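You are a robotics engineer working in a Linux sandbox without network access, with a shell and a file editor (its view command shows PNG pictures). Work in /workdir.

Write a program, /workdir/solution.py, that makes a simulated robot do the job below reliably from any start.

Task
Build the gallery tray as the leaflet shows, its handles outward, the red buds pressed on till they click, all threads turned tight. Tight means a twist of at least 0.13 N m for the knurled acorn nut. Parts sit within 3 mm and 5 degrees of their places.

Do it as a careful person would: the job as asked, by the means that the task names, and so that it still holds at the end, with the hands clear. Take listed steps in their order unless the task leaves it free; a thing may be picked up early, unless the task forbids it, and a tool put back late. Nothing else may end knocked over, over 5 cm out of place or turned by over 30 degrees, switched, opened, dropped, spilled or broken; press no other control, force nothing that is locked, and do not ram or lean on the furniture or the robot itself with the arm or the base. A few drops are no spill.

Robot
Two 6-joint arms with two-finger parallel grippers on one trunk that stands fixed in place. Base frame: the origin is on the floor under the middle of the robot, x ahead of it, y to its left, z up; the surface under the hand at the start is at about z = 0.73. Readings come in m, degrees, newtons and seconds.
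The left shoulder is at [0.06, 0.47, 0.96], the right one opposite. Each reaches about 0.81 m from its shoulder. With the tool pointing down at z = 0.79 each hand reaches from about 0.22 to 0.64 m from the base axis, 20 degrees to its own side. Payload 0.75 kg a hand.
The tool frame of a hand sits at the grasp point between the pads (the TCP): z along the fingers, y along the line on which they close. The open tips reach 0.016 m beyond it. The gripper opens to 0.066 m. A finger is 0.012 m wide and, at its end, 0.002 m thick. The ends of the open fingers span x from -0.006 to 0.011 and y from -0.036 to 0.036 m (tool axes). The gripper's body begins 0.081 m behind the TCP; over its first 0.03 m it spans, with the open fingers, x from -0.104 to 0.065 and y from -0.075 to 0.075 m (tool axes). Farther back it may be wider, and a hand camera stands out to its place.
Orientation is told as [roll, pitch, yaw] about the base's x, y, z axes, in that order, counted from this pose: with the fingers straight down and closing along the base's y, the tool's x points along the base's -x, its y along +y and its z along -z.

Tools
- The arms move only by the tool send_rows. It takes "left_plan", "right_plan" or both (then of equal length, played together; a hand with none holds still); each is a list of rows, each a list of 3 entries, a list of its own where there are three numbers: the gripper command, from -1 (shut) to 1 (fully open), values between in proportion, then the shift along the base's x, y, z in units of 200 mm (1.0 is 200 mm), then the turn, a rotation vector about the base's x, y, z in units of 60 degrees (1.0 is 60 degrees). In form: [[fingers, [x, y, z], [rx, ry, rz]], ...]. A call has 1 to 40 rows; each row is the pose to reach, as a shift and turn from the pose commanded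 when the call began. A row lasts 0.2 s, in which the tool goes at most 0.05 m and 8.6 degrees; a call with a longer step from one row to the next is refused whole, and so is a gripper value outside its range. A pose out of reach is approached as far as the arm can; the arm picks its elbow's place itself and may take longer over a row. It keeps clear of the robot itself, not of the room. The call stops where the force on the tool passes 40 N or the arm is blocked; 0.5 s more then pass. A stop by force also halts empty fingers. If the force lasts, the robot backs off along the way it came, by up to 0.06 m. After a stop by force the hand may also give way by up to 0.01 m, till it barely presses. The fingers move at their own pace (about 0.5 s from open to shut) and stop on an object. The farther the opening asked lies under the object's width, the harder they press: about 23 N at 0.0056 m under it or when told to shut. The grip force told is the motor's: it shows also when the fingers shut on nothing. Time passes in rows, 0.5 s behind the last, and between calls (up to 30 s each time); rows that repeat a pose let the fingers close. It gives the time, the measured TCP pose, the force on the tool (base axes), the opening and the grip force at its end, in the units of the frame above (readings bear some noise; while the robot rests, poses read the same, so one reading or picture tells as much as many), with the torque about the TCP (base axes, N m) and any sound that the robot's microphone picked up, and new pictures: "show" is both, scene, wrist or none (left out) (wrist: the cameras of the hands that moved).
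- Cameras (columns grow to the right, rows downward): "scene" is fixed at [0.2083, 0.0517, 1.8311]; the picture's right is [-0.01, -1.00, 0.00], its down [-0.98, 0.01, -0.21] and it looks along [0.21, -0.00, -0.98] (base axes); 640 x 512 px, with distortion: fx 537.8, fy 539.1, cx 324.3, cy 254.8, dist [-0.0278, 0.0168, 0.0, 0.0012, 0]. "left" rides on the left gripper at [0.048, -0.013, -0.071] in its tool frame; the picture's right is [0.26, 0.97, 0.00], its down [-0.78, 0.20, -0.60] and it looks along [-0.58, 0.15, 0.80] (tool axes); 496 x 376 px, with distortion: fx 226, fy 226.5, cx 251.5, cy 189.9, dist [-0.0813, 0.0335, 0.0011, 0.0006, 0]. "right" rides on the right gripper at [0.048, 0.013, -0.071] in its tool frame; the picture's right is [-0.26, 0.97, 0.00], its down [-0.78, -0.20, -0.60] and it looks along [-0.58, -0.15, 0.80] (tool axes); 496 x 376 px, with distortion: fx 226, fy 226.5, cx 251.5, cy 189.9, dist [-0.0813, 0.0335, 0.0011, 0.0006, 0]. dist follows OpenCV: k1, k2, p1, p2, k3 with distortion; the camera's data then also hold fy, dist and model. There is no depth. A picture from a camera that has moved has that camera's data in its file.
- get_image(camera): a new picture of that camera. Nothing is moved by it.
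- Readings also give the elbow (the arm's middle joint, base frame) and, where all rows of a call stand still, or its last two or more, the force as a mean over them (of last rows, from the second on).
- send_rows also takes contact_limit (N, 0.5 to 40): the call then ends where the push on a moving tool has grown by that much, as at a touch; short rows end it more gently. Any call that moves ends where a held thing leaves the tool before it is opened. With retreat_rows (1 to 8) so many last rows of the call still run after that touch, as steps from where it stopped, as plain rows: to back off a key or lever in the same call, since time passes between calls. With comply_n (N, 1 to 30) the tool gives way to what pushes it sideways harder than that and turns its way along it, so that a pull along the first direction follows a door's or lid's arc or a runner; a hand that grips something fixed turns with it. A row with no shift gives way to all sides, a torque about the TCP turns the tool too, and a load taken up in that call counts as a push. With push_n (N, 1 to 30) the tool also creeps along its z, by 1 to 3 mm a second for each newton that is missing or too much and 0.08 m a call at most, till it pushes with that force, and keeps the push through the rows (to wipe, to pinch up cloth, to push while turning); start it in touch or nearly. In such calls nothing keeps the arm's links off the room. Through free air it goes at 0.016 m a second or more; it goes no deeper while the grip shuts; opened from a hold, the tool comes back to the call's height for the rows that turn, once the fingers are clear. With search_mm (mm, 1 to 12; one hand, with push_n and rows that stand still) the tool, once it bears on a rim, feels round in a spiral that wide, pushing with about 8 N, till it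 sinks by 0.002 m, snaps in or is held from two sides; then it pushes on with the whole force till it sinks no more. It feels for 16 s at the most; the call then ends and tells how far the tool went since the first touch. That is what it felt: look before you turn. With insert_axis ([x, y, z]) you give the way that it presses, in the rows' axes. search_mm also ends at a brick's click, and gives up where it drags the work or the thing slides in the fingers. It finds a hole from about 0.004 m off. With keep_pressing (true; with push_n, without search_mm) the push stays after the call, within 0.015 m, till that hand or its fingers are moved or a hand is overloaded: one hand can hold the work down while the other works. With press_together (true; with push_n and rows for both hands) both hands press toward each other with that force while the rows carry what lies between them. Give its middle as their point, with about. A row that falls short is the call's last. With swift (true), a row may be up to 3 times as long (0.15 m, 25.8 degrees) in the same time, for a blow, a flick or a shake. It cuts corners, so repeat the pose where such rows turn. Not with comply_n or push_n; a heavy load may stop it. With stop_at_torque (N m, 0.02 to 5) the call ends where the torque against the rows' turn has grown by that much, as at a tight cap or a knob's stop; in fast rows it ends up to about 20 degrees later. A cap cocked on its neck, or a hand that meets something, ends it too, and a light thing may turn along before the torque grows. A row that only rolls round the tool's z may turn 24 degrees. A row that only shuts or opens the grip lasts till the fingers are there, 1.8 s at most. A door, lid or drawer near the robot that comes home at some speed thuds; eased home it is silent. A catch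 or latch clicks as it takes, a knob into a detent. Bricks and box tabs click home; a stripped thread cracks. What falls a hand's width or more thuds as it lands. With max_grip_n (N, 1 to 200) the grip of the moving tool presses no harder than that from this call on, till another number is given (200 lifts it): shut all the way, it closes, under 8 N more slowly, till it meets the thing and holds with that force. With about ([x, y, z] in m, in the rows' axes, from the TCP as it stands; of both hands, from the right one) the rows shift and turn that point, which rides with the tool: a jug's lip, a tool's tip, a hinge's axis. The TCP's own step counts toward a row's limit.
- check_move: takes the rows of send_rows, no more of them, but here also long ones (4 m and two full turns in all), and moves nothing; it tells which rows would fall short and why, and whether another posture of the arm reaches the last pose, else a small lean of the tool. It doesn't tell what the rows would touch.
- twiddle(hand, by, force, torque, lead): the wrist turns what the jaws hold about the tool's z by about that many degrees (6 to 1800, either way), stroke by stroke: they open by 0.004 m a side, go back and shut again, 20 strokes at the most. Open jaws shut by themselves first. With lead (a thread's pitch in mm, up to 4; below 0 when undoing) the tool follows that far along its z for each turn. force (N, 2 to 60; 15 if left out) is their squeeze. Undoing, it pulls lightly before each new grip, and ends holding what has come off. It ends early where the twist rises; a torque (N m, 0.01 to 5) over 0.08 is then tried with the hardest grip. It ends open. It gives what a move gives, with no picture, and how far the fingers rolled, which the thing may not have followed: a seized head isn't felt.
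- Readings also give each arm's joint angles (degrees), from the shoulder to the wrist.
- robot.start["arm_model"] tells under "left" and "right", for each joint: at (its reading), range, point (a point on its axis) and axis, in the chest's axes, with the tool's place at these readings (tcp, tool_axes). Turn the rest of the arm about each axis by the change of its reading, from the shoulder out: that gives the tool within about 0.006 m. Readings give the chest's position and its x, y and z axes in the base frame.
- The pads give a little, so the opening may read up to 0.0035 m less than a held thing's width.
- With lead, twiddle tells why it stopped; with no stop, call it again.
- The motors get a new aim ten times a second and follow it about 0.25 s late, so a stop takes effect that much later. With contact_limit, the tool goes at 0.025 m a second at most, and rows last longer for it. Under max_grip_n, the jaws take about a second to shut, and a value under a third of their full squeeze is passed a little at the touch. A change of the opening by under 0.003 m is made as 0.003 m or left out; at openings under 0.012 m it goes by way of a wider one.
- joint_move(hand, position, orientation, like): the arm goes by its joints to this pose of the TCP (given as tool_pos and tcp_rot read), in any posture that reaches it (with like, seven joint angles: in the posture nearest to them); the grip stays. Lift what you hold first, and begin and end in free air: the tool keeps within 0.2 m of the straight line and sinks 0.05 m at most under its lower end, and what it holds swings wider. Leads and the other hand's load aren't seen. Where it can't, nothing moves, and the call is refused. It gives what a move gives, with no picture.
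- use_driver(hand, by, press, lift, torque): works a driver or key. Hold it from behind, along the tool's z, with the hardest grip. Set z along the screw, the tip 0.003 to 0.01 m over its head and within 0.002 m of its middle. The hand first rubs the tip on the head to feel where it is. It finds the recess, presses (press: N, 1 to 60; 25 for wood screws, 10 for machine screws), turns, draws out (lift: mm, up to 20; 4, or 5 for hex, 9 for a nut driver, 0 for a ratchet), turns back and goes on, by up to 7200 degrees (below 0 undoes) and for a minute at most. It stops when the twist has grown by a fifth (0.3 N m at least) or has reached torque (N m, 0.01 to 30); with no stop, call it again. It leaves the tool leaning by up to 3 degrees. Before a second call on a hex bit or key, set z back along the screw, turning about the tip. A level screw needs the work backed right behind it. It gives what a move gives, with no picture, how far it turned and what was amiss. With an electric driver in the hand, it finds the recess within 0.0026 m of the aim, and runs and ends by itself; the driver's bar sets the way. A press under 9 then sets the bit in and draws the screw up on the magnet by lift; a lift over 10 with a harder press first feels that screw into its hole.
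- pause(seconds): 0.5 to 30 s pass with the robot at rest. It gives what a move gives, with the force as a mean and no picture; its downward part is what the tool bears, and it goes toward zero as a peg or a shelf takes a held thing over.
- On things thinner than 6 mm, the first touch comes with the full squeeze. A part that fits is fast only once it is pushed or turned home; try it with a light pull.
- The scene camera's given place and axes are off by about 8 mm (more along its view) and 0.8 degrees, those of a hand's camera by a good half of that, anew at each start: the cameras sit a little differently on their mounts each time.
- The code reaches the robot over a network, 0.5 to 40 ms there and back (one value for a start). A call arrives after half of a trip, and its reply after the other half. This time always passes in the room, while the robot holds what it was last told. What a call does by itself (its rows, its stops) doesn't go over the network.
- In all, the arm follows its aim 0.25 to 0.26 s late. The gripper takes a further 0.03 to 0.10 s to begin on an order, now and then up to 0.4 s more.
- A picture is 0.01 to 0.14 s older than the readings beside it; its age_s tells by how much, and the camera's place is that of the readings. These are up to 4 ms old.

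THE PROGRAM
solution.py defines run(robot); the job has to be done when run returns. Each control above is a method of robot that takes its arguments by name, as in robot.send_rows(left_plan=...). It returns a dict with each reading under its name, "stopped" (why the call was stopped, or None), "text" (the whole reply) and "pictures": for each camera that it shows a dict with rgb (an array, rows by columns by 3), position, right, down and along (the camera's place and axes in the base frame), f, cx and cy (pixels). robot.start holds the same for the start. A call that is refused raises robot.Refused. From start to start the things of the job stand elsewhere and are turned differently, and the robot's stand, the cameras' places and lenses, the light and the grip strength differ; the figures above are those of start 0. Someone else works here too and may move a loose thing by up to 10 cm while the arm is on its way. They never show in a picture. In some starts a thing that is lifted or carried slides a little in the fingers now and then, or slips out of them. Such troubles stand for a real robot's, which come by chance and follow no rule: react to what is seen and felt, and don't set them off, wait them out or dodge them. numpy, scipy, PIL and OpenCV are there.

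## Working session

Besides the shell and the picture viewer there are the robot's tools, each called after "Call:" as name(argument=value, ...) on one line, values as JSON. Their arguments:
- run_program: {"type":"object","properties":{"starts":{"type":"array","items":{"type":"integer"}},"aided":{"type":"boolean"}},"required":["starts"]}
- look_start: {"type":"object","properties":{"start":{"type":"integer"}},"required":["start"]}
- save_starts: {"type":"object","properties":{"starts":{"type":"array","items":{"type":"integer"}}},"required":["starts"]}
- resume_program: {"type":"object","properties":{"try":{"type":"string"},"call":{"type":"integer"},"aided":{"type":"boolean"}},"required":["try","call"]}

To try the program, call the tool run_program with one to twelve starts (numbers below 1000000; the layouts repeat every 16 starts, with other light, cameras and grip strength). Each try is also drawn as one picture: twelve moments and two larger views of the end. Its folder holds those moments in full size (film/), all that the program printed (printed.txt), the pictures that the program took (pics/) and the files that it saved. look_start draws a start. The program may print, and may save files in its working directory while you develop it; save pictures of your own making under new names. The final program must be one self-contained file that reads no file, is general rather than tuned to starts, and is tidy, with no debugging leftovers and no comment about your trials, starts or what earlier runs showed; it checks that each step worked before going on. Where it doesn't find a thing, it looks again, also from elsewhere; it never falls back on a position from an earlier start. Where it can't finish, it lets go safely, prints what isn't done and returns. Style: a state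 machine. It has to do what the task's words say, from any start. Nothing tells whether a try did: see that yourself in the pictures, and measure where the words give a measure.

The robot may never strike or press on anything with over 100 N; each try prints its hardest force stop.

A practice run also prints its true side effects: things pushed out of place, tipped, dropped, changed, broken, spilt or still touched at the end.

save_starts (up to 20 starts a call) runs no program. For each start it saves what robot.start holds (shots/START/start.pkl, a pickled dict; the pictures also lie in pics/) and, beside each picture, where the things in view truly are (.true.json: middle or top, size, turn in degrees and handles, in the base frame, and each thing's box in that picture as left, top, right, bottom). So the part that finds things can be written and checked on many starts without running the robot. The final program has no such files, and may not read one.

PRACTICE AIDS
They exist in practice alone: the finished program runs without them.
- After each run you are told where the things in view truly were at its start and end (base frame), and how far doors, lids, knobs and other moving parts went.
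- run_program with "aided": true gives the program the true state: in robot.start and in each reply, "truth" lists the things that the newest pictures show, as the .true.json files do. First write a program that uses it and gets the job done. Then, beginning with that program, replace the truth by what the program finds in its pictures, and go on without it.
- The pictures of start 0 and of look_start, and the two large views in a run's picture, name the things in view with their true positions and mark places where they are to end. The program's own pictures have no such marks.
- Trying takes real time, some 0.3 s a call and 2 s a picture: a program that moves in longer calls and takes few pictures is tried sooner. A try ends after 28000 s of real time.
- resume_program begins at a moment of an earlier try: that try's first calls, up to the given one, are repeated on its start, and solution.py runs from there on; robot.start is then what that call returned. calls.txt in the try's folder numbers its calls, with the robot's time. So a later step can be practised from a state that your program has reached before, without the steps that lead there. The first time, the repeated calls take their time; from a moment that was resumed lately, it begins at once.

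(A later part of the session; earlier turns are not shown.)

```bash
cd /workdir && cat src/f_plan.py
```

```text
# ---------------------------------------------------------------- planning

Grip = namedtuple('Grip', 'cost R p pad closing width hold')
TIP = np.array([4.2, 0, 16.2]) * MM
# Large parts: where they are pinched (mm), along which own axis, how wide they are there and the fingers open (mm).
PINCHES = {
    'frame': [((0, 72 * s, 45), 1, 5.2, 22) for s in (1, -1)],
    'plate': [((0, 91.5 * s, 2.6), 1, 2.1, 14) for s in (1, -1)] + [((131.5 * s, 0, 3.5), 0, 2.1, 16) for s in (1, -1)],
    'rail': [((0, 71.8 * s, 1), 1, 14.6, 26) for s in (1, -1)] + [((114.6 * s, 0, 1), 0, 20.4, 32) for s in (1, -1)],
    'handle': [((0, 0, 1.5), 0, 19.2, 25.5)] + [((0, 42 * s, 1.5), 0, 19.2, 28) for s in (1, -1)],
}
DROOP = {'frame': 4 * DEG, 'plate': 14.5 * DEG, 'rail': 1 * DEG}
# Small parts: the height on their axis (mm) that meets this point of the pads (tool axes, mm), to move or to mount them.
MOVING_HOLD = {'baluster': (15, (4.5, 0, 11)), 'nut': (9, (4.5, 0, 11)), 'rosette': (4, (4.2, 0, 13)),
               'bud': (8, (4.5, 0, 11))}
MOUNTING_HOLD = {'baluster': (20, (3, 0, 11)), 'nut': (7, (.5, 0, 11)), 'rosette': (4, (4, 0, 13.3)),
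                 'bud': (7, (3, 0, 11))}
RIGHTS_ITSELF = {'baluster': 18, 'nut': 28, 'rosette': 28, 'bud': 24}
STROKE = 158 * DEG
STUD_REACH = .576
BODY_FACE = np.array([(x, y, -80) for x in (-100, -60, -20, 20, 60) for y in (-70, -25, 25, 70)]
                     + [(65, y, -59) for y in (-25, 25)]) * MM
MAP_CORNER, MAP_STEP, MAP_SHAPE = np.array([0, -.9]), 3 * MM, (340, 620)


def gripper_gap(points, opening):
    """How far points (tool axes) stay from the fingers and from the gripper's body and camera."""
    if not len(points):
        return 1.
    x, y, z = points.T / MM
    back, out = 16.2 - z, abs(y) - opening / 2 / MM
    fingers = np.max([-back, back - 100, .94 * (-.7 - .364 * back - x), .98 * (x - 9.1 - .19 * back), -out,
                      .92 * (out - 2.05 - .433 * back)], 0)
    body = np.max([z + 81, -104 - x, x - 65, abs(y) - 75], 0)
    camera = np.max([z + 60, abs(x - 50) - 22, abs(y) - 36], 0)
    return min(fingers.min(), body.min() - 4, camera.min() - 4) * MM


def gripper_corners(opening):
    """Eight corners of the fingers, then those of the body and the camera, in the tool's axes."""
    half = opening / 2 / MM
    return np.array([(x, side * y, z) for x, y, z in (
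        (-.7, half + 1, 16.2), (9.1, half + 1, 16.2), (-4, half + 6, 7), (11, half + 6, 7), (68, 75, -77),
        (-107, 75, -77), (75, 36, -56)) for side in (1, -1)]) * MM


def pointing(closing, pitch, down=-UP):
    """The tool's axes with the fingers closing along a direction and pitched about it."""
    z = turn(closing * pitch) @ down
    return np.c_[np.cross(closing, z), closing, z]


def upright(thing):
    return tilt_of(thing.R) < 9 * DEG or thing.kind in ('baluster', 'rosette') and tilt_of(thing.R) > 171 * DEG


def sagging(thing, grip):
    """The turn about the grip by which a large part sinks when it is lifted."""
    return turn(unit(np.cross(UP, thing.p - grip.pad)) * DROOP.get(thing.kind, 0))


def cells_of(points):
    cells = np.clip(((points[..., :2] - MAP_CORNER) / MAP_STEP).round().astype('i4'), 0, np.array(MAP_SHAPE) - 1)
    return cells[..., 0], cells[..., 1]


def hull_of(points):
    return cv2.convexHull(np.stack(cells_of(points)[::-1], 1).astype('i4'))


def gap_map(outlines):
    """A function that tells how far points stay, seen from above, from the hulls of these sets of points."""
    free = np.ones(MAP_SHAPE, 'u1')
    for points in outlines:
        cv2.fillConvexPoly(free, hull_of(points), 0)
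    gaps = cv2.distanceTransform(free, cv2.DIST_L2, 5) * MAP_STEP
    return lambda points: gaps[cells_of(points)]


def footprint(kind, step=.02):
    """Points all over a large part's plan."""
    low, high = CLOUDS[kind].min(0), CLOUDS[kind].max(0)
    xs, ys = (np.linspace(low[k], high[k], int((high[k] - low[k]) / step) + 2) for k in (0, 1))
    return np.array([(x, y, 0) for x in xs for y in ys])


class Obstacles:
    """Points on the things that a hand has to keep clear of, and a map of their heights."""

    def __init__(self, clouds):
        self.points = np.concatenate(clouds + [np.zeros((0, 3))])
        heights = np.full(MAP_SHAPE, MAT_TOP)
        np.maximum.at(heights, cells_of(self.points), self.points[:, 2])
        self.heights = cv2.dilate(heights, np.ones((11, 11)))

    def under_body(self, Rs, ps):
        """For tool poses, how far the gripper's body stays above everything."""
        points = (BODY_FACE @ Rs.transpose(0, 2, 1)) + ps[:, None]
        return (points[..., 2] - self.heights[cells_of(points)]).min(1)


class Planner:
    """Chooses grips, places and viewpoints that are in reach and clear of everything known."""

    def __init__(self, world, builder):
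        self.world, self.builder = world, builder
        self.kept_free = {}

    def mat_axes(self):
        """The mat's axes with x to the robot's right and y away from it."""
        R = rot_z(heading(self.world.mat.R[:, 0]))
        return R if R[0, 1] > 0 else rot_z(np.pi) @ R

    def mat_grid(self, half_length, half_width, step):
        xs, ys = (np.linspace(-half, half, int(2 * half / step) + 1) for half in (half_length, half_width))
        return np.array([(x, y, 0) for x in xs for y in ys]) @ self.mat_axes().T + [*self.world.mat.p[:2], MAT_TOP]

    def span(self, p):
        """The level distance of points from the building arm's shoulder."""
        return np.linalg.norm((p - self.builder.shoulder)[..., :2], axis=-1)

    def obstacles(self, without=None):
        return Obstacles([t.cloud() for t in self.world.known() if t is not without])

    def crowding(self, R, p, width, points, wanted=6 * MM):
        """The cost of a tool pose for what it comes close to; infinite where it collides."""
        corners = gripper_corners(width) @ R.T + p
        above = corners[:, 2] - self.world.floor_at(corners, 1.5 * MM)
        gap = gripper_gap((points[(abs(points - p) < .17).all(1)] - p) @ R, width)
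        if above[8:].min() < 0 or above[:8].min() < -2 * MM or gap < -3 * MM:
            return np.inf
        behind = (corners - self.world.mat.p) @ self.mat_axes()[:, 1] - BOARD[1] - .03 - .4 * (corners[:, 2] - TABLE_TOP)
        return (.6 * max(wanted - gap, 0) / (6 * MM) + 2 * (gap < wanted - 5 * MM) + 50 * max(behind.max(), 0)
                + .3 * max(1 - above[8:].min() / .015, 0))

    def off_the_floor(self, grip):
        """The grip, raised a little if the fingertips need that."""
        corners = gripper_corners(grip.width)[:8] @ grip.R.T + grip.p
        lift = np.clip((self.world.floor_at(corners, 1.5 * MM) + .7 * MM - corners[:, 2]).max(), 0, 3 * MM)
        return grip._replace(cost=grip.cost + 100 * lift, p=grip.p + lift * UP)

    def small_grips(self, thing, mounting):
        height, pad = (MOUNTING_HOLD if mounting else MOVING_HOLD)[thing.kind]
        hold, axis = 2 * RADIUS[thing.kind], UP if upright(thing) else thing.R[:, 2]
        at = thing.middle + axis * (height * MM - HEIGHT[thing.kind] / 2)
        if upright(thing):
            closings = [level(angle * DEG) for angle in range(0, 360, 15)]
            pitches = (0,) if mounting else (0, 14, -14, 26, -26, 36, -36, 45, -45)
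        else:
            closings = [] if mounting else [side * unit(np.cross(UP, axis)) for side in (1, -1)]
            pitches = range(-48, 49, 6)
        for closing in closings:
            for pitch in pitches:
                R = pointing(closing, pitch * DEG)
                for spare, cost in ((13 * MM, 0), (7 * MM, .4)):
                    yield Grip(cost + (pitch / 80) ** 2, R, at - R @ pad * MM, at, closing, hold + spare, hold)
        if not mounting and abs(axis[2]) < .6 and thing.kind != 'rosette':
            hold = HEIGHT[thing.kind]
            for closing in (axis, -axis):
                for pitch in (0, 14, -14, 26, -26):
                    R = pointing(unit(closing * [1, 1, 0]), pitch * DEG)
                    yield Grip(1 + abs(pitch) / 60, R, thing.middle - R @ pad * MM, thing.middle, closing,
                               hold + 10 * MM, hold)

    def large_grips(self, thing, pinches, leans=(0,)):
        R, p = thing.pose()
        pad = np.array([3, 0, -4]) * MM if thing.kind == 'frame' else TIP
        for place, axis, hold, width in pinches:
            at = p + R @ place * MM
            for side in (1, -1):
                for pitch in (0, 8, -8, 16, -16, 24, -24, 32, -32)[:5 if thing.kind == 'plate' else 9]:
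                    for lean in leans:
                        tool = turn(unit(np.cross(UP, at - p)) * lean * DEG) @ pointing(side * R[:, axis], pitch * DEG,
                                                                                        -R[:, 2])
                        cost = (pitch / (12 if thing.kind == 'plate' else 28)) ** 2 + lean / 40
                        cost += .7 * (thing.kind == 'handle' and place[1] != 0)
                        lift = UP * 4.9 * MM * abs(np.sin(pitch * DEG))
                        yield Grip(cost, tool, at + lift - tool @ pad, at, side * R[:, axis], width * MM, hold * MM)

    def grips(self, thing, mounting):
        if thing.kind in RADIUS:
            return self.small_grips(thing, mounting)
        return self.large_grips(thing, PINCHES[thing.kind][:2 if thing.kind == 'plate' or thing.kind == 'rail'
                                                           and mounting else None])

    def best_pick(self, thing, hands, grips, goals):
        """The cheapest (cost, hand, grip) that can take the thing and bring it to one of the goals, or None."""
        obstacles, grips = self.obstacles(thing), list(grips)
        if not grips:
            return None
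        Rs, ps = np.array([g.R for g in grips]), np.array([g.p for g in grips])
        options = [(cost + grip.cost, hand, grip) for hand in hands for cost, grip in zip(
            hand.effort(Rs, ps, hand.joints) + hand.effort(Rs, ps + .1 * UP) / 2, grips) if cost < np.inf]
        best, least = (np.inf,), goals.least if goals else 0
        for cost, hand, grip in sorted(options, key=lambda option: option[0]):
            if cost + least >= best[0]:
                break
            grip = self.off_the_floor(grip._replace(cost=cost))
            cost = grip.cost + self.crowding(grip.R, grip.p, grip.width, obstacles.points)
            if thing.kind == 'handle':
                loop = thing.cloud()[CLOUDS['handle'][:, 2] > 10 * MM]
                cost += 600 * max(2 * MM - gripper_gap((loop - grip.p) @ grip.R, grip.width), 0)
            if cost + least < best[0]:
                if goals:
                    sag, start = sagging(thing, grip), hand.solve(grip.R, grip.p)
                    own_R, own_p = grip.R.T @ sag @ thing.R, (grip.pad + sag @ (thing.p - grip.pad) - grip.p) @ grip.R
                    cost += self.best_goal(hand, own_R, own_p, grip.hold, goals, start, obstacles)[0]
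                best = (cost, hand, grip) if cost < best[0] else best
        return best if best[0] < np.inf else None

    def best_goal(self, hand, own_R, own_p, hold, goals, start, obstacles):
        """The cheapest of the goals for a thing held like this: cost, the tool's pose and the goal's index."""
        Rs, ps, costs = goals.tool_poses(own_R, own_p)
        lowest = (Rs[:, 2] @ gripper_corners(hold)[8:].T).min(1) + ps[:, 2]
        costs, best = np.where(lowest > MAT_TOP, costs, np.inf), (np.inf, None, None, None)
        open_ = np.flatnonzero(costs < np.inf)
        costs[open_] += hand.effort(Rs[open_], ps[open_], start)
        open_ = np.flatnonzero(costs < np.inf)
        costs[open_] += hand.effort(Rs[open_], ps[open_] + goals.rise * UP) / 2
        costs[open_] += 150 * np.maximum(4 * MM - obstacles.under_body(Rs[open_], ps[open_]), 0)
        for index in np.argsort(costs)[:40]:
            if costs[index] < best[0]:
                cost = costs[index] + self.crowding(Rs[index], ps[index], hold + goals.spare, obstacles.points,
                                                    goals.gap)
                best = (cost, Rs[index], ps[index], index) if cost < best[0] else best
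        return best

    def free_places(self, thing, preference):
        """Goals for putting a thing down on the mat; preference(turn, middles) tells what each costs."""
        small, obstacles = thing.kind in RADIUS, self.obstacles(thing)
        kept = [outline for name, outline in self.kept_free.items() if thing.kind not in ('frame', name)]
        gap_at = gap_map([t.cloud() for t in self.world.known() if t is not thing] + kept)
        middle = (CLOUDS[thing.kind].min(0) + CLOUDS[thing.kind].max(0)) / 2
        spots, Rs, ps, costs = self.mat_grid(*(BOARD - .02), .02), [], [], []
        for posture, posture_cost in self.postures(thing):
            for yaw in range(0, 360, 15):
                R = rot_z(yaw * DEG) @ posture
                origins = spots - (R @ middle) * [1, 1, 0] - UP * (CLOUDS[thing.kind] @ R[2]).min()
                if small:
                    gap, inside = gap_at(spots) - .014, self.world.inside_mat(spots) - .012
                else:
                    gap = gap_at(origins[:, None] + footprint(thing.kind) @ R.T).min(1)
                    feet = FEET['frame'] * .9 if thing.kind == 'rail' else FEET[thing.kind]
                    inside = self.world.inside_mat(origins[:, None] + feet @ R.T).min(1) - .006
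                cost = posture_cost + preference(R, spots) + 25 * np.maximum(.03 - gap, 0) + 20 * np.maximum(
                    .015 - inside, 0) + .3 * np.linalg.norm(spots - thing.p, axis=1)
                if small and abs(R[2, 2]) < .3:
                    cost += self.righting_effort(R[:, 2], spots, obstacles)
                good = np.flatnonzero((gap > .007) & (inside > 0))
                ranks = np.unique((np.linspace(0, 1, 45 if small else 150) ** 2 * len(good)).astype(int))[:-1]
                good = good[np.argsort(cost[good])[ranks]]
                Rs.append(np.broadcast_to(R, (len(good), 3, 3)))
                ps.append(origins[good])
                costs.append(cost[good])
        return Goals(*map(np.concatenate, (Rs, ps, costs)), spare=(6 if thing.kind == 'handle' else 10) * MM)

    def postures(self, thing):
        """The ways up in which a thing may be put down, with their costs; a small part may lean toward the hand."""
        if thing.kind not in RADIUS:
            return [(self.mat_axes(), 0.)]
        axis, approach = thing.R[:, 2], thing.parent.R[:, 2] if thing.parent else -UP
        postures = []
        for end in (axis, -axis) if thing.kind in ('baluster', 'rosette') else (axis,):
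            righting = swing(end, UP)
            relief = turn_of(swing(righting @ approach, -UP))
            tilts = [tilt for tilt in np.linspace(0, RIGHTS_ITSELF[thing.kind], 4) if tilt * DEG <= norm(relief) < 2.8]
            postures += [(turn(unit(relief) * tilt * DEG) @ righting @ thing.R, tilt / 30) for tilt in tilts]
        if thing.kind != 'rosette' and abs(axis @ approach) < .9:
            lying = swing(axis, level(heading(axis if abs(axis[2]) < .7 else -approach * axis[2])))
            postures.append((lying @ thing.R, 2.5))
        return postures

    def righting_effort(self, axis, spots, obstacles):
        """The cost of taking a part that lies at these spots from beyond its tip, so as to stand it up."""
        costs = []
        for side in (1, -1):
            R = pointing(side * unit(np.cross(UP, axis)), side * 40 * DEG)
            ps = spots + 9 * MM * UP - R @ TIP * .7
            room = obstacles.under_body(np.broadcast_to(R, (len(ps), 3, 3)), ps)
            costs.append(self.builder.effort(R, ps) + 150 * np.maximum(6 * MM - room, 0))
        return np.minimum(np.min(costs, 0), 3)

    def handy(self, kind):
        """The preference for places from which the building arm can go on with a part."""
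        def preference(R, middles):
            if kind == 'rail':
                span = np.minimum(*(self.span(middles + side * .072 * R[:, 1]) for side in (1, -1)))
            else:
                span = self.span(middles)
            return 8 * np.maximum(span - .5, 0) + 25 * np.maximum(span - .565, 0) + 5 * np.maximum(.33 - span, 0)

        return preference

    def seat_goals(self, frame, seats):
        """Goals for mounting a part on one of these seats; a nut's lets the wrist make a whole stroke."""
        Rs, ps, owners = [], [], []
        for seat in seats:
            p = frame.p + frame.R @ seat.p
            turns = [frame.R @ R for R in seat.turns]
            if seat.kind in RADIUS:
                turns = [frame.R @ rot_z(yaw * DEG) @ DOWN for yaw in range(0, 360, 15)]
            if seat.kind == 'nut':
                turns = [turns[0] @ rot_z(self.builder.solve(turns[0], p)[5] - STROKE + 8 * DEG)]
            Rs, ps, owners = Rs + turns, ps + [p] * len(turns), owners + [seat] * len(turns)
        goals = Goals(Rs, ps, [seat.failures for seat in owners], seat.top - seat.p[2] + .03, 6 * MM, 1 * MM,
                      seat.kind in RADIUS)
        goals.seats = owners
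        return goals

    def plate_effort(self, R, p):
        """The cost of lowering the plate on to a frame with these axes at these places."""
        costs = []
        for out in (R[:, 1], -R[:, 1]):
            for closing in (out, -out):
                tool = turn(np.cross(UP, out) * DROOP['plate']) @ pointing(closing, 0)
                at = p + out * .0915 - tool @ TIP
                costs.append(self.builder.effort(tool, at + .025 * UP) + self.builder.effort(tool, at + .105 * UP))
        return np.min(costs, 0)

    def stud_span(self, R, p):
        return self.span(p[..., None, :] + np.c_[STUDS, np.zeros(6)] * MM @ R.T).max(-1)

    def footing(self, R, p):
        return self.world.inside_mat(p[..., None, :] + FEET['frame'] @ R.T).min(-1)

    def takes_plate(self, frame):
        """Whether the frame stands on the mat, along it, where the plate can be lowered on to it."""
        R, p = frame.pose()
        others = [t.cloud() for t in self.world.loose('rail')]
        return (self.footing(R, p) > 0 and abs(R[:, 0] @ self.mat_axes()[:, 0]) > .92 and self.plate_effort(R, p) < .55
                and gap_map(others)(p + footprint('plate') @ R.T).min() > 4 * MM)

    def blockers(self, way):
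        hull = hull_of(way)
        return [t for t in self.world.loose('handle', *RADIUS) if max(
            cv2.pointPolygonTest(hull, (float(y), float(x)), True) for (y, x), in hull_of(t.cloud())) > -6 * MM / MAP_STEP]

    def way(self, *poses):
        """The outline that the plate, with the fingers at its ends, sweeps between these poses."""
        outline = np.array([(x * a, y * b, 0) for x, y in ((137, 97), (158, 15)) for a in (1, -1) for b in (1, -1)])
        return np.concatenate([p + outline * MM @ R.T for R, p in poses])

    def staging_place(self, frame):
        """Where the frame is to take the plate."""
        if self.takes_plate(frame):
            return frame.pose()
        R, spots = self.mat_axes(), self.mat_grid(*(BOARD - .02), .02)
        gap = gap_map([t.cloud() for t in self.world.loose('plate', 'rail')])(spots[:, None] + footprint('plate') @ R.T)
        costs = 2 * self.plate_effort(R, spots) + 3 * self.stud_span(R, spots) + 40 * np.maximum(.012 - gap.min(1), 0)
        costs[(self.footing(R, spots) < 8 * MM) | (gap.min(1) <= 0)] = np.inf
        best = min(np.argsort(costs)[:40], key=lambda k: costs[k] + .35 * len(self.blockers(self.way((R, spots[k])))))
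        return R, spots[best]

    def workable(self, frame):
        return self.stud_span(*frame.pose()) < STUD_REACH and self.footing(*frame.pose()) > 0

    def building_place(self, start):
        """Where the tray is to be built: on the mat, with every stud in easy reach, and little in the way there."""
        R, spots = self.mat_axes(), self.mat_grid(*(BOARD - .02), .01)
        spans = self.stud_span(R, spots)
        costs = (15 * np.maximum(spans - .535, 0) + 100 * np.maximum(spans - .562, 0)
                 + 6 * abs((spots - start[1]) @ R[:, 1]) + 60 * np.maximum(.022 - self.footing(R, spots), 0))
        best = min(np.argsort(costs)[:50],
                   key=lambda k: costs[k] + .3 * len(self.blockers(self.way(start, (R, spots[k])))))
        return R, spots[best]

    def relay_place(self, tray):
        """The outline of the place where the right hand is to lay the rail for the left one."""
        R, spots, plan = self.mat_axes(), self.mat_grid(*(BOARD - [.115, .075]), .015), footprint('rail')
        gap = gap_map([self.way(tray), self.kept_free.get('battens', tray[1][None])])(spots[:, None] + plan @ R.T).min(1)
        stretch = self.span((spots + .115 * R[:, 0]) * [1, -1, 1])
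        costs = self.handy('rail')(R, spots) + 10 * np.maximum(stretch - .56, 0) + 60 * np.maximum(.025 - gap, 0)
        outlines = {k: spots[k] + plan * 1.1 @ R.T for k in np.argsort(costs)[:40]}
        return outlines[min(outlines, key=lambda k: costs[k] + .3 * len(self.blockers(outlines[k])))]

    def viewpoint(self, hand, target, distance, lowest, sight=-UP, keep_off=np.zeros((0, 3))):
        """A tool pose that shows the target clear of the fingers, as nearly along sight as may be; or None."""
        Rs = np.array([rot_z(yaw * DEG) @ rot_y(-pitch * DEG) @ DOWN for yaw in range(0, 360, 15)
                       for pitch in (-25, -12, 0, 12, 25, 38)])
        sights = Rs @ unit(np.array([-.25, .05 * -hand.sign, .96]))
        ps = target - sights * distance - Rs @ hand.camera.own_p
        ps[:, 2] = np.maximum(ps[:, 2], lowest - (Rs[:, 2] @ gripper_corners(WIDE_OPEN).T).min(1))
        costs = hand.effort(Rs, ps, hand.joints) + 1.2 * np.linalg.norm(sights - sight, axis=1)
        for index in np.argsort(costs)[:60]:
            R, p = Rs[index], ps[index]
            if costs[index] < np.inf and gripper_gap((keep_off - p) @ R, WIDE_OPEN) > .04 and self.crowding(
                    R, p, WIDE_OPEN, keep_off[:0]) < .5:
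                return R, p
        return None


class Goals:
    """Poses at which a carried thing may end, with their costs. rise is how far above them it must get too,
    spare how much wider the fingers open there, gap the room that they should have."""

    def __init__(self, Rs, ps, costs, rise=.1, spare=10 * MM, gap=6 * MM, of_tool=False):
        self.Rs, self.ps, self.costs = np.array(Rs), np.array(ps), np.array(costs, float)
        self.rise, self.spare, self.gap, self.of_tool = rise, spare, gap, of_tool
        self.least = self.costs.min(initial=np.inf)

    def tool_poses(self, own_R, own_p):
        Rs = self.Rs if self.of_tool else self.Rs @ own_R.T
        return Rs, self.ps - Rs @ own_p, self.costs


class Seat:
    """The place of one part on the frame (its axes, mm), with the part's own holes and the studs' height there."""

    def __init__(self, kind, at, height, turns=(0,), holes=((0, 0),)):
        self.kind, self.p, self.turns = kind, np.array([*at, height]) * MM, [rot_z(a * DEG) for a in turns]
        self.holes = np.c_[holes, np.zeros(len(holes))] * MM
        self.top = (75.6 if at in MIDDLE_STUDS else 78) * MM
        self.part, self.fast, self.failures = None, kind not in ('nut', 'bud'), 0

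    @property
    def done(self):
        return bool(self.part) and self.fast


def tray_seats():
    return ([Seat('plate', (0, 0), 22, (0, 180), STUDS)] + [Seat('baluster', at, 24.2) for at in STUDS]
            + [Seat('rail', (0, 0), 54, (0, 180), STUDS)]
            + [Seat('handle', (x, 0), 62, (yaw,), ((0, 45), (0, -45))) for x, yaw in ((112, 0), (-112, 180))]
            + [Seat('nut', at, 70) for at in CORNER_STUDS] + [Seat('rosette', at, 62) for at in MIDDLE_STUDS]
            + [Seat('bud', at, 70) for at in MIDDLE_STUDS])
```

```bash
cd /workdir && cat src/g_work.py
```

```text
# ---------------------------------------------------------------- handling

class Worker:
    """What the hands do: look, fetch, put down, drag and mount. The left hand builds; the right one helps."""

    def __init__(self, robot):
        self.robot, self.world, self.segmenter = robot, World(), Segmenter()
        self.left, self.right = (Hand(robot, self.world, side) for side in ('left', 'right'))
        self.planner = Planner(self.world, self.left)
        self.views, self.parked, self.patches, self.unseen = [], set(), None, None

    @property
    def frame(self):
        frames = self.world.known('frame')
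        if not frames:
            raise Setback('the frame is not where it was')
        return frames[0]

    def take_view(self, hand):
        picture = self.robot.get_image(camera=hand.side)['pictures'][hand.side]
        hand.read_camera(picture)
        return View(hand, picture, self.segmenter(picture['rgb']))

    def take_in(self, view):
        fits = self.world.observe(view)
        near = np.linalg.norm(self.patches - view.eye, axis=1) < .31
        self.unseen &= ~(near & view.shows(self.patches, 15) & (view.label_at(view.project(self.patches)) != FINGER))
        self.views = self.views[-7:] + [view]
        return fits

    def look(self, hand, *watchers):
        """Takes in a picture of each hand; what the first one holds may have slid since the last."""
        if hand.held:
            self.check_hold(hand)
            self.loosen_hold(hand, .3, (.5, .4, .15) if hand.held.kind in DROOP else (.4, 1, .4))
        return [self.take_in(self.take_view(each)) for each in (hand, *watchers)][0]

    def loosen_hold(self, hand, shift, turns):
        hand.held.loosen(doubt_about(hand.R, hand.held.p - hand.p - hand.R @ TIP, (shift, shift / 3, shift), turns))

    def check_hold(self, hand):
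        if hand.opening < max(hand.hold - 5.5 * MM, .4 * hand.hold):
            raise Setback(f'the {hand.held.kind} slipped out of the fingers')

    def survey(self):
        """Looks over the table with both hands, and learns the arms' errors from what they see."""
        views = []
        for hand in self.world.hands:
            hand.begin(DOWN, np.array([.33, .04 - hand.sign * .3, .98]))
        for hand in (self.right, self.left):
            self.use(hand)
            hand.set_grip(WIDE_OPEN)
            for x, y, z, yaw, pitch in ((.45, .1, .96, -25, 18), (.32, .06, .92, -20, 0), (.43, .22, .93, 5, 0),
                                        (.5, .24, .93, -80, 0), (.33, .36, .93, -5, 0), (.47, .36, .95, 65, 8)):
                R = rot_z(-hand.sign * yaw * DEG) @ rot_y(-pitch * DEG) @ DOWN
                hand.go((R, np.array([x, -hand.sign * y + .04, z]), .04, False))
                views.append(self.take_view(hand))
        with self.world.looking_back():
            if not self.world.calibrate(views):
                raise Setback('the mat is nowhere to be seen')
            self.patches = self.planner.mat_grid(*(BOARD + [.08, .06]), .025)
            self.unseen = np.ones(len(self.patches), bool)
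            for view in views:
                self.take_in(view)

    def search(self, found, near, sight=-UP):
        """Looks at one unseen patch of the table after another, from near on, till found() holds."""
        while self.unseen.any() and not found():
            open_ = self.patches[self.unseen]
            first = open_[np.linalg.norm(open_ - near, axis=1).argmin()]
            target = open_[np.linalg.norm(open_ - first, axis=1) < .09].mean(0)
            self.unseen &= np.linalg.norm(self.patches - first, axis=1) > .03
            for hand in sorted(self.world.hands, key=lambda h: norm(h.shoulder - target) + .1 * (h in self.parked)):
                pose = self.planner.viewpoint(hand, target, .23, self.skyline(), sight)
                if pose:
                    self.use(hand)
                    hand.set_grip(WIDE_OPEN)
                    self.travel(hand, *pose)
                    self.look(hand)
                    with self.world.looking_back():
                        self.world.locate_missing(self.views)
                    break
        return found()

    def find(self, kind):
        """The loose parts of a kind; if none is known, the table is searched, twice over and from two sides."""
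        for sight in (-UP, unit(np.array([-.4, .3, -1]))):
            if not self.world.loose(kind):
                self.unseen[:], self.views = True, []
                self.search(lambda: bool(self.world.loose(kind)), self.world.last_seen.get(kind, self.world.mat.p), sight)
        if not self.world.loose(kind):
            raise Stuck(f'no loose {kind} is to be found')
        return self.world.loose(kind)

    def skyline(self):
        """The height above which things can be carried."""
        tops = [t.cloud()[:, 2].max() for t in self.world.things if t.parent not in self.world.hands]
        return max(tops + [MAT_TOP + (.035 if self.world.known('frame') else .08)]) + .018

    def cruising_height(self, hand, R):
        own = gripper_corners(WIDE_OPEN)
        if hand.held:
            own = np.r_[own, CLOUDS[hand.held.kind] @ hand.held.own_R.T + hand.held.own_p]
        return self.skyline() - (own @ R[2]).min() + .01 * bool(hand.held and hand.held.kind in DROOP)

    def close_to(self, hand, R, p, distance, angle):
        return norm((p - hand.p)[:2]) < distance and norm(turn_of(R @ hand.R.T)) < angle * DEG

    def travel(self, hand, R, p):
        """Goes up, over everything and down to a pose."""
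        pace, legs = .022 if hand.held and hand.held.kind in DROOP else .04, []
        if not self.close_to(hand, R, p, .022, 22):
            high = max(self.cruising_height(hand, hand.R), self.cruising_height(hand, R))
            if hand.p[2] < high - 3 * MM:
                legs.append((hand.R, np.r_[hand.p[:2], high], .75 * pace))
            legs.append((R, np.r_[p[:2], max(high, p[2])], pace, False))
        if not legs or legs[-1][1][2] > p[2]:
            legs.append((R, p, .65 * pace))
        hand.go(*legs)

    def park(self, hand):
        if hand not in self.parked:
            self.travel(hand, DOWN, np.array([.31, .04 - hand.sign * .42, .95]))
            self.parked.add(hand)

    def use(self, hand):
        self.park(self.left if hand is self.right else self.right)
        self.parked.discard(hand)

    def post_watcher(self, target, sweep):
        """Sets the right hand where it sees the target slantwise and stays clear of the points of sweep."""
        for distance in (.26, .3, .35, .4, .46):
            pose = self.planner.viewpoint(self.right, target, distance, self.skyline(), unit(np.array([.35, .7, -.55])),
                                          sweep)
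            if pose:
                self.right.set_grip(WIDE_OPEN)
                self.travel(self.right, *pose)
                self.parked.discard(self.right)
                return [self.right]
        return []

    def grasp(self, thing, hands, grips, goals):
        """Goes to a thing, looks at it from close by and shuts the fingers on it; returns thing, hand and grip."""
        looked = None
        for _ in range(6):
            plan = self.planner.best_pick(thing, hands, grips(thing), goals(thing))
            if not plan:
                thing.failures += 1
                raise Setback(f'there is no way to take the {thing.kind}')
            _, hand, grip = plan
            cloud = thing.cloud()
            top = cloud[np.linalg.norm((cloud - grip.pad)[:, :2], axis=1) < .045, 2].max()
            above = grip.p + UP * max(.025, top + .012 - (grip.p + grip.R @ TIP)[2])
            hand.set_grip(grip.width)
            if hand is looked and self.close_to(hand, grip.R, above, 7 * MM, 17):
                break
            self.use(hand)
            self.travel(hand, grip.R, above)
            self.look(hand)
            looked = hand
            if thing.lost:
                near = [t for t in self.world.loose(thing.kind) if norm(t.p - thing.p) < .04]
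                if not near:
                    raise Setback(f'the {thing.kind} is not where it was')
                thing = near[0]
        else:
            thing.failures += 1
            raise Setback(f'the {thing.kind} cannot be made out')
        hand.settle(grip.R, np.r_[above[:2], min(above[2], hand.p[2])], 1.5 * MM, 1)
        hand.go((grip.R, grip.p + 4 * MM * UP, .012))
        hand.settle(grip.R, grip.p + 4 * MM * UP, .7 * MM, 2)
        hand.go((grip.R, grip.p - 1.5 * MM * UP * (thing.kind == 'plate'), .004), touching=True)
        hand.work_fingers(None)
        hand.hold = grip.hold
        if not max(grip.hold - 4.5 * MM, .45 * grip.hold) < hand.opening < grip.hold + 3.5 * MM:
            thing.failures += 1
            thing.loosen(doubt(3, 1, 5, 10) if thing.kind in RADIUS else doubt(3, 1, .5, 2))
            hand.work_fingers(grip.width)
            raise Setback(f'the fingers did not close on the {thing.kind}')
        return thing, hand, grip

    def pick(self, thing, hands, mounting, goals):
        """Takes a thing and lifts it; returns the hand that holds it."""
        thing, hand, grip = self.grasp(thing, hands, lambda t: self.planner.grips(t, mounting), goals)
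        R, p = hand.pose()
        sag = sagging(thing, grip)
        squared = sag @ swing(grip.closing, R[:, 1])
        pad = grip.pad - R[:, 1] * ((grip.pad - p) @ R[:, 1])
        origin = pad + squared @ (thing.p - grip.pad)
        turns = (1, 3, 3) if thing.kind in RADIUS else (5 if thing.kind == 'plate' else 2.5, 2, 1)
        thing.put(squared @ thing.R, origin, doubt_about(R, origin - pad, (.9, .25, .9), turns), hand)
        hand.held, hand.unladen = thing, hand.sag.copy()
        if thing.kind in DROOP:
            hand.go((sag.T @ R, pad + sag.T @ (p - pad) + .05 * UP, .008))
            self.look(hand)
        return hand

    def let_go(self, hand, spare, rise):
        """Opens the fingers by spare, leaves the thing where it is and rises; returns the thing."""
        thing, hand.held = hand.held, None
        if thing:
            thing.put(*thing.pose(), doubt(1.5, 1.5, 4, 4) if thing.kind in RADIUS else doubt(2, 2.5, 1.5, 1))
        hand.work_fingers(min(hand.opening + spare, WIDE_OPEN))
        if thing and thing.kind in DROOP:
            hand.sag = hand.unladen
        hand.go((hand.R, hand.p + rise * UP, .015))
        return thing

    def put_down(self, hand, preference):
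        thing = hand.held
        for attempt in range(4):
            goals = self.planner.free_places(thing, preference)
            _, R, p, index = self.planner.best_goal(hand, thing.own_R, thing.own_p, hand.opening, goals, hand.joints,
                                                    self.planner.obstacles(thing))
            if R is None:
                raise Setback(f'there is no place for the {thing.kind}')
            if attempt and self.close_to(hand, R, p, .022, 22):
                break
            self.travel(hand, R, p + UP * (.04 if thing.kind in DROOP else .022))
            self.look(hand)
        hand.settle(R, np.r_[p[:2], hand.p[2]], 3 * MM, 1)
        hand.go((R, p + 4 * MM * UP, .01))
        hand.go((R, p - UP * (6 if thing.kind == 'frame' else 2) * MM, .003), touching=True)
        self.check_hold(hand)
        middle = thing.middle
        self.let_go(hand, goals.spare, .06 if thing.kind == 'frame' else .035)
        R = goals.Rs[index]
        if thing.kind in RADIUS and abs(R[2, 2]) > .8:
            thing.put(np.eye(3), np.r_[middle[:2], MAT_TOP], doubt(2.5, .5, 2, 2))
        else:
            thing.put(R, np.r_[thing.p[:2], goals.ps[index][2]], doubt(3, 1, 3, 3))
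            self.look(hand)

    def transfer(self, things, preference):
        """Moves the one of these things that is moved most easily to a better place, standing up if it can be."""
        def goals(thing):
            return self.planner.free_places(thing, preference)

        plans = [(self.planner.best_pick(t, self.world.hands, self.planner.grips(t, False), goals(t)), t) for t in things]
        thing = min(plans, key=lambda entry: (entry[0][0] if entry[0] else 50) + entry[1].failures)[1]
        self.put_down(self.pick(thing, self.world.hands, False, goals), preference)

    def drag(self, plate, R, p):
        """Draws the frame, by the rim of the plate on it, to this pose."""
        frame, shift = self.frame, (p - self.frame.p) * [1, 1, 0]
        pinch = max(PINCHES['plate'], key=lambda entry: unit(plate.R @ (np.array(entry[0]) * [1, 1, 0])) @ shift)
        _, hand, _ = self.grasp(plate, [self.left], lambda t: self.planner.large_grips(t, [pinch], (0, 15)),
                                lambda t: None)
        turned = swing(frame.R[:, 0], R[:, 0] * np.sign(R[:, 0] @ frame.R[:, 0]))
        tool, start = turned @ hand.R, hand.p + 1.5 * MM * UP
        way = (p + turned @ (start - frame.p) - start) * [1, 1, 0]
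        out = unit(turned @ plate.R @ (np.array(pinch[0]) * [1, 1, 0]))
        for part in (.4, .7, 1) if norm(way) > .08 else (1,):
            before = hand.p
            hand.go((tool, start + way - (1 - part) * out * (way @ out), .012), touching=True)
            origin = frame.p + (hand.p - before) * [1, 1, 0]
            frame.put(frame.R, origin, doubt_about(np.eye(3), origin - hand.p, (2, 2, .5), (.3, .3, 4)))
            self.look(hand)
            if hand.opening < 1 * MM or frame.lost:
                break
        hand.relax()
        self.let_go(hand, 10 * MM, .06)
        frame.loosen(doubt(2, .3, .2, 1.5))
        self.inspect(frame.p, 2)

    def inspect(self, target, count):
        """Looks down on a place on the tray from several sides."""
        self.use(self.left)
        self.left.set_grip(WIDE_OPEN)
        for angle in (-100, 20, 140)[:count]:
            pose = self.planner.viewpoint(self.left, target + .03 * UP, .22, self.skyline(),
                                          unit(.4 * level(angle * DEG) - UP))
            if pose:
                self.travel(self.left, *pose)
                self.look(self.left)

    def mount(self, seats, watchers=()):
        """Brings the part in the left hand over the studs of one of these seats and down on to it."""
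        hand, thing, goals = self.left, self.left.held, self.planner.seat_goals(self.frame, seats)
        _, R, _, index = self.planner.best_goal(hand, thing.own_R, thing.own_p, hand.opening, goals, hand.joints,
                                                self.planner.obstacles(thing))
        if R is None:
            raise Setback(f'the {thing.kind} cannot be brought to its seat')
        fitting = Fitting(self, goals.seats[index], self.frame.R.T @ goals.Rs[index], watchers)
        if not fitting.engage():
            fitting.seat.failures += 1
            raise Setback(f'the {thing.kind} does not go on')
        hand.caught = True
        return fitting

    def attach(self, thing, seat):
        """From now on the thing rides on the frame."""
        frame = self.frame
        R = max((frame.R @ R for R in seat.turns), key=lambda R: R[:, 0] @ thing.R[:, 0])
        spread = doubt(.4, .3, 1, 1) if thing.kind in RADIUS else doubt(.4, .3, .1, .4 if thing.kind == 'handle' else .15)
        thing.put(R, frame.p + frame.R @ seat.p, spread, frame)
        seat.part = thing

    def seated(self, thing, seat):
        """Whether a large part is seen to lie on its seat."""
        holes = (seat.holes @ thing.R.T + thing.p - self.frame.p) @ self.frame.R
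        return any((abs(holes - seat.holes @ R.T - seat.p) < np.array([2.5, 2.5, 3]) * MM).all() for R in seat.turns)

    def free_hands(self):
        """After a setback: puts down what is held, or lets go of it where it is, and rises."""
        for hand in self.world.hands:
            if hand in self.parked:
                continue
            thing = hand.held
            try:
                if thing and not hand.caught:
                    self.check_hold(hand)
                    hand.go((hand.R, np.r_[hand.p[:2], max(hand.p[2], self.cruising_height(hand, hand.R))], .012))
                    self.put_down(hand, self.planner.handy(thing.kind))
            except Setback:
                self.lower(hand)
            hand.caught = False
            self.let_go(hand, 7 * MM, np.clip(.9 - hand.p[2], .005, .07))

    def lower(self, hand):
        """Brings what the hand still holds down to whatever lies under it; what has fallen is forgotten."""
        thing = hand.held
        if not thing:
            return
        try:
            self.check_hold(hand)
        except Setback:
            self.world.forget(thing)
            hand.held, hand.sag = None, hand.unladen
            return
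        cloud, others = thing.cloud(), self.planner.obstacles(thing).points
        under = others[gap_map([cloud])(others) < 4 * MM, 2]
        drop = cloud[:, 2].min() - max(under.max(initial=0), self.world.floor_at(cloud).max())
        hand.go((hand.R, hand.p - max(drop, 0) * UP, .01), touching=True)


class Fitting:
    """The left hand with a part over its seat. turn is the part's turn there, or the tool's with a round part."""

    def __init__(self, worker, seat, turn_, watchers):
        self.worker, self.hand, self.thing, self.seat, self.turn = worker, worker.left, worker.left.held, seat, turn_
        self.watchers, self.round = watchers, seat.kind in RADIUS

    def aim(self, gap):
        """The tool's pose with the part's underside this far (mm) above the studs' tops."""
        R, p = self.worker.frame.pose()
        tool = R @ self.turn if self.round else R @ self.turn @ self.thing.own_R.T
        return tool, p + R @ [*self.seat.p[:2], self.seat.top + gap * MM] - tool @ self.thing.own_p

    def offsets(self):
        """For each hole how far (mm) it lies beside and above the top of its stud."""
        R, p = self.worker.frame.pose()
        holes = (self.seat.holes @ self.thing.R.T + self.thing.p - p) @ R
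        studs = self.seat.holes @ self.turn.T + self.seat.p
        tops = np.where(abs(studs[:, 0]) < .01, .0756, .078)
        return np.linalg.norm((holes - studs)[:, :2], axis=1) / MM, (holes[:, 2] - tops) / MM

    def look(self):
        self.worker.look(self.hand, *self.watchers)

    def centre(self, gap, tolerance, tries):
        self.hand.go((*self.aim(gap), .008))
        for _ in range(tries):
            if self.offsets()[0].max() > tolerance:
                self.hand.go((*self.aim(gap), .008))

    def engage(self):
        """Gets the part's holes over the studs' ends; returns whether it did."""
        for attempt in range(4):
            self.worker.travel(self.hand, *self.aim(28))
            self.look()
            for gap in (12,) if self.round else (20, 12, 7):
                self.hand.go((*self.aim(gap), .01))
                self.look()
            if self.round and abs(self.thing.own_R[2, 2]) < np.cos(12 * DEG):
                raise Setback(f'the {self.thing.kind} has turned in the fingers')
            if (self.feel_in if self.seat.kind in ('nut', 'bud') else self.slip_on)(attempt):
                return True
            self.hand.go((self.hand.R, self.hand.p + .012 * UP, .008), touching=True)
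            self.worker.loosen_hold(self.hand, .8, (2, 2, .5))
            self.worker.frame.loosen(doubt(.5, 0, 0, .2))
        return False

    def slip_on(self, attempt):
        """Lowers a part that the studs pass through."""
        depth = -7 if self.round else -9
        self.centre(3.5, .45 if self.round else .7, 3)
        self.hand.go((*self.aim(depth), .003), touching=True)
        for wiggled in (False, True):
            if wiggled:
                self.hand.wiggle(*self.aim(depth), (1.8 + .4 * attempt) * MM, 0 if self.round else .9 * DEG)
            if not self.round:
                self.worker.loosen_hold(self.hand, .5, (2, 1, .3))
                self.look()
            if self.offsets()[1].max() < (-3.8 if self.round else -2.5):
                return True
        return False

    def height(self):
        return self.hand.chain(self.hand.joints)[1][2] / MM

    def feel_in(self, attempt):
        """Lowers a cap: it is on when it sinks deeper than where it bore on the stud's end beside its hole."""
        R, p = self.aim(3)
        beside = R[:, 1] * 3 * MM * (-1) ** attempt
        self.hand.go((R, p + beside, .008))
        self.hand.go((R, p + beside - 7 * MM * UP, .003), touching=True)
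        bearing, level_ = self.height(), self.offsets()[1][0]
        self.centre(level_ + 2.5, .4, 3)
        self.hand.go((*self.aim(level_ - 5), .003), touching=True)
        if self.height() > bearing - 1.2:
            self.hand.wiggle(*self.aim(level_ - 5), (1.4 + .3 * attempt) * MM)
        self.top = level_
        return self.height() < bearing - 1.2

    def push_home(self):
        """Slides the part down the studs to its seat."""
        depth = (self.seat.p[2] - self.seat.top) / MM
        self.hand.go((*self.aim(depth + 2), .008), (*self.aim(depth - 2), .003), touching=True)
        if self.offsets()[1].min() > depth + 3:
            self.hand.wiggle(*self.aim(depth - 3), 1.2 * MM)
```

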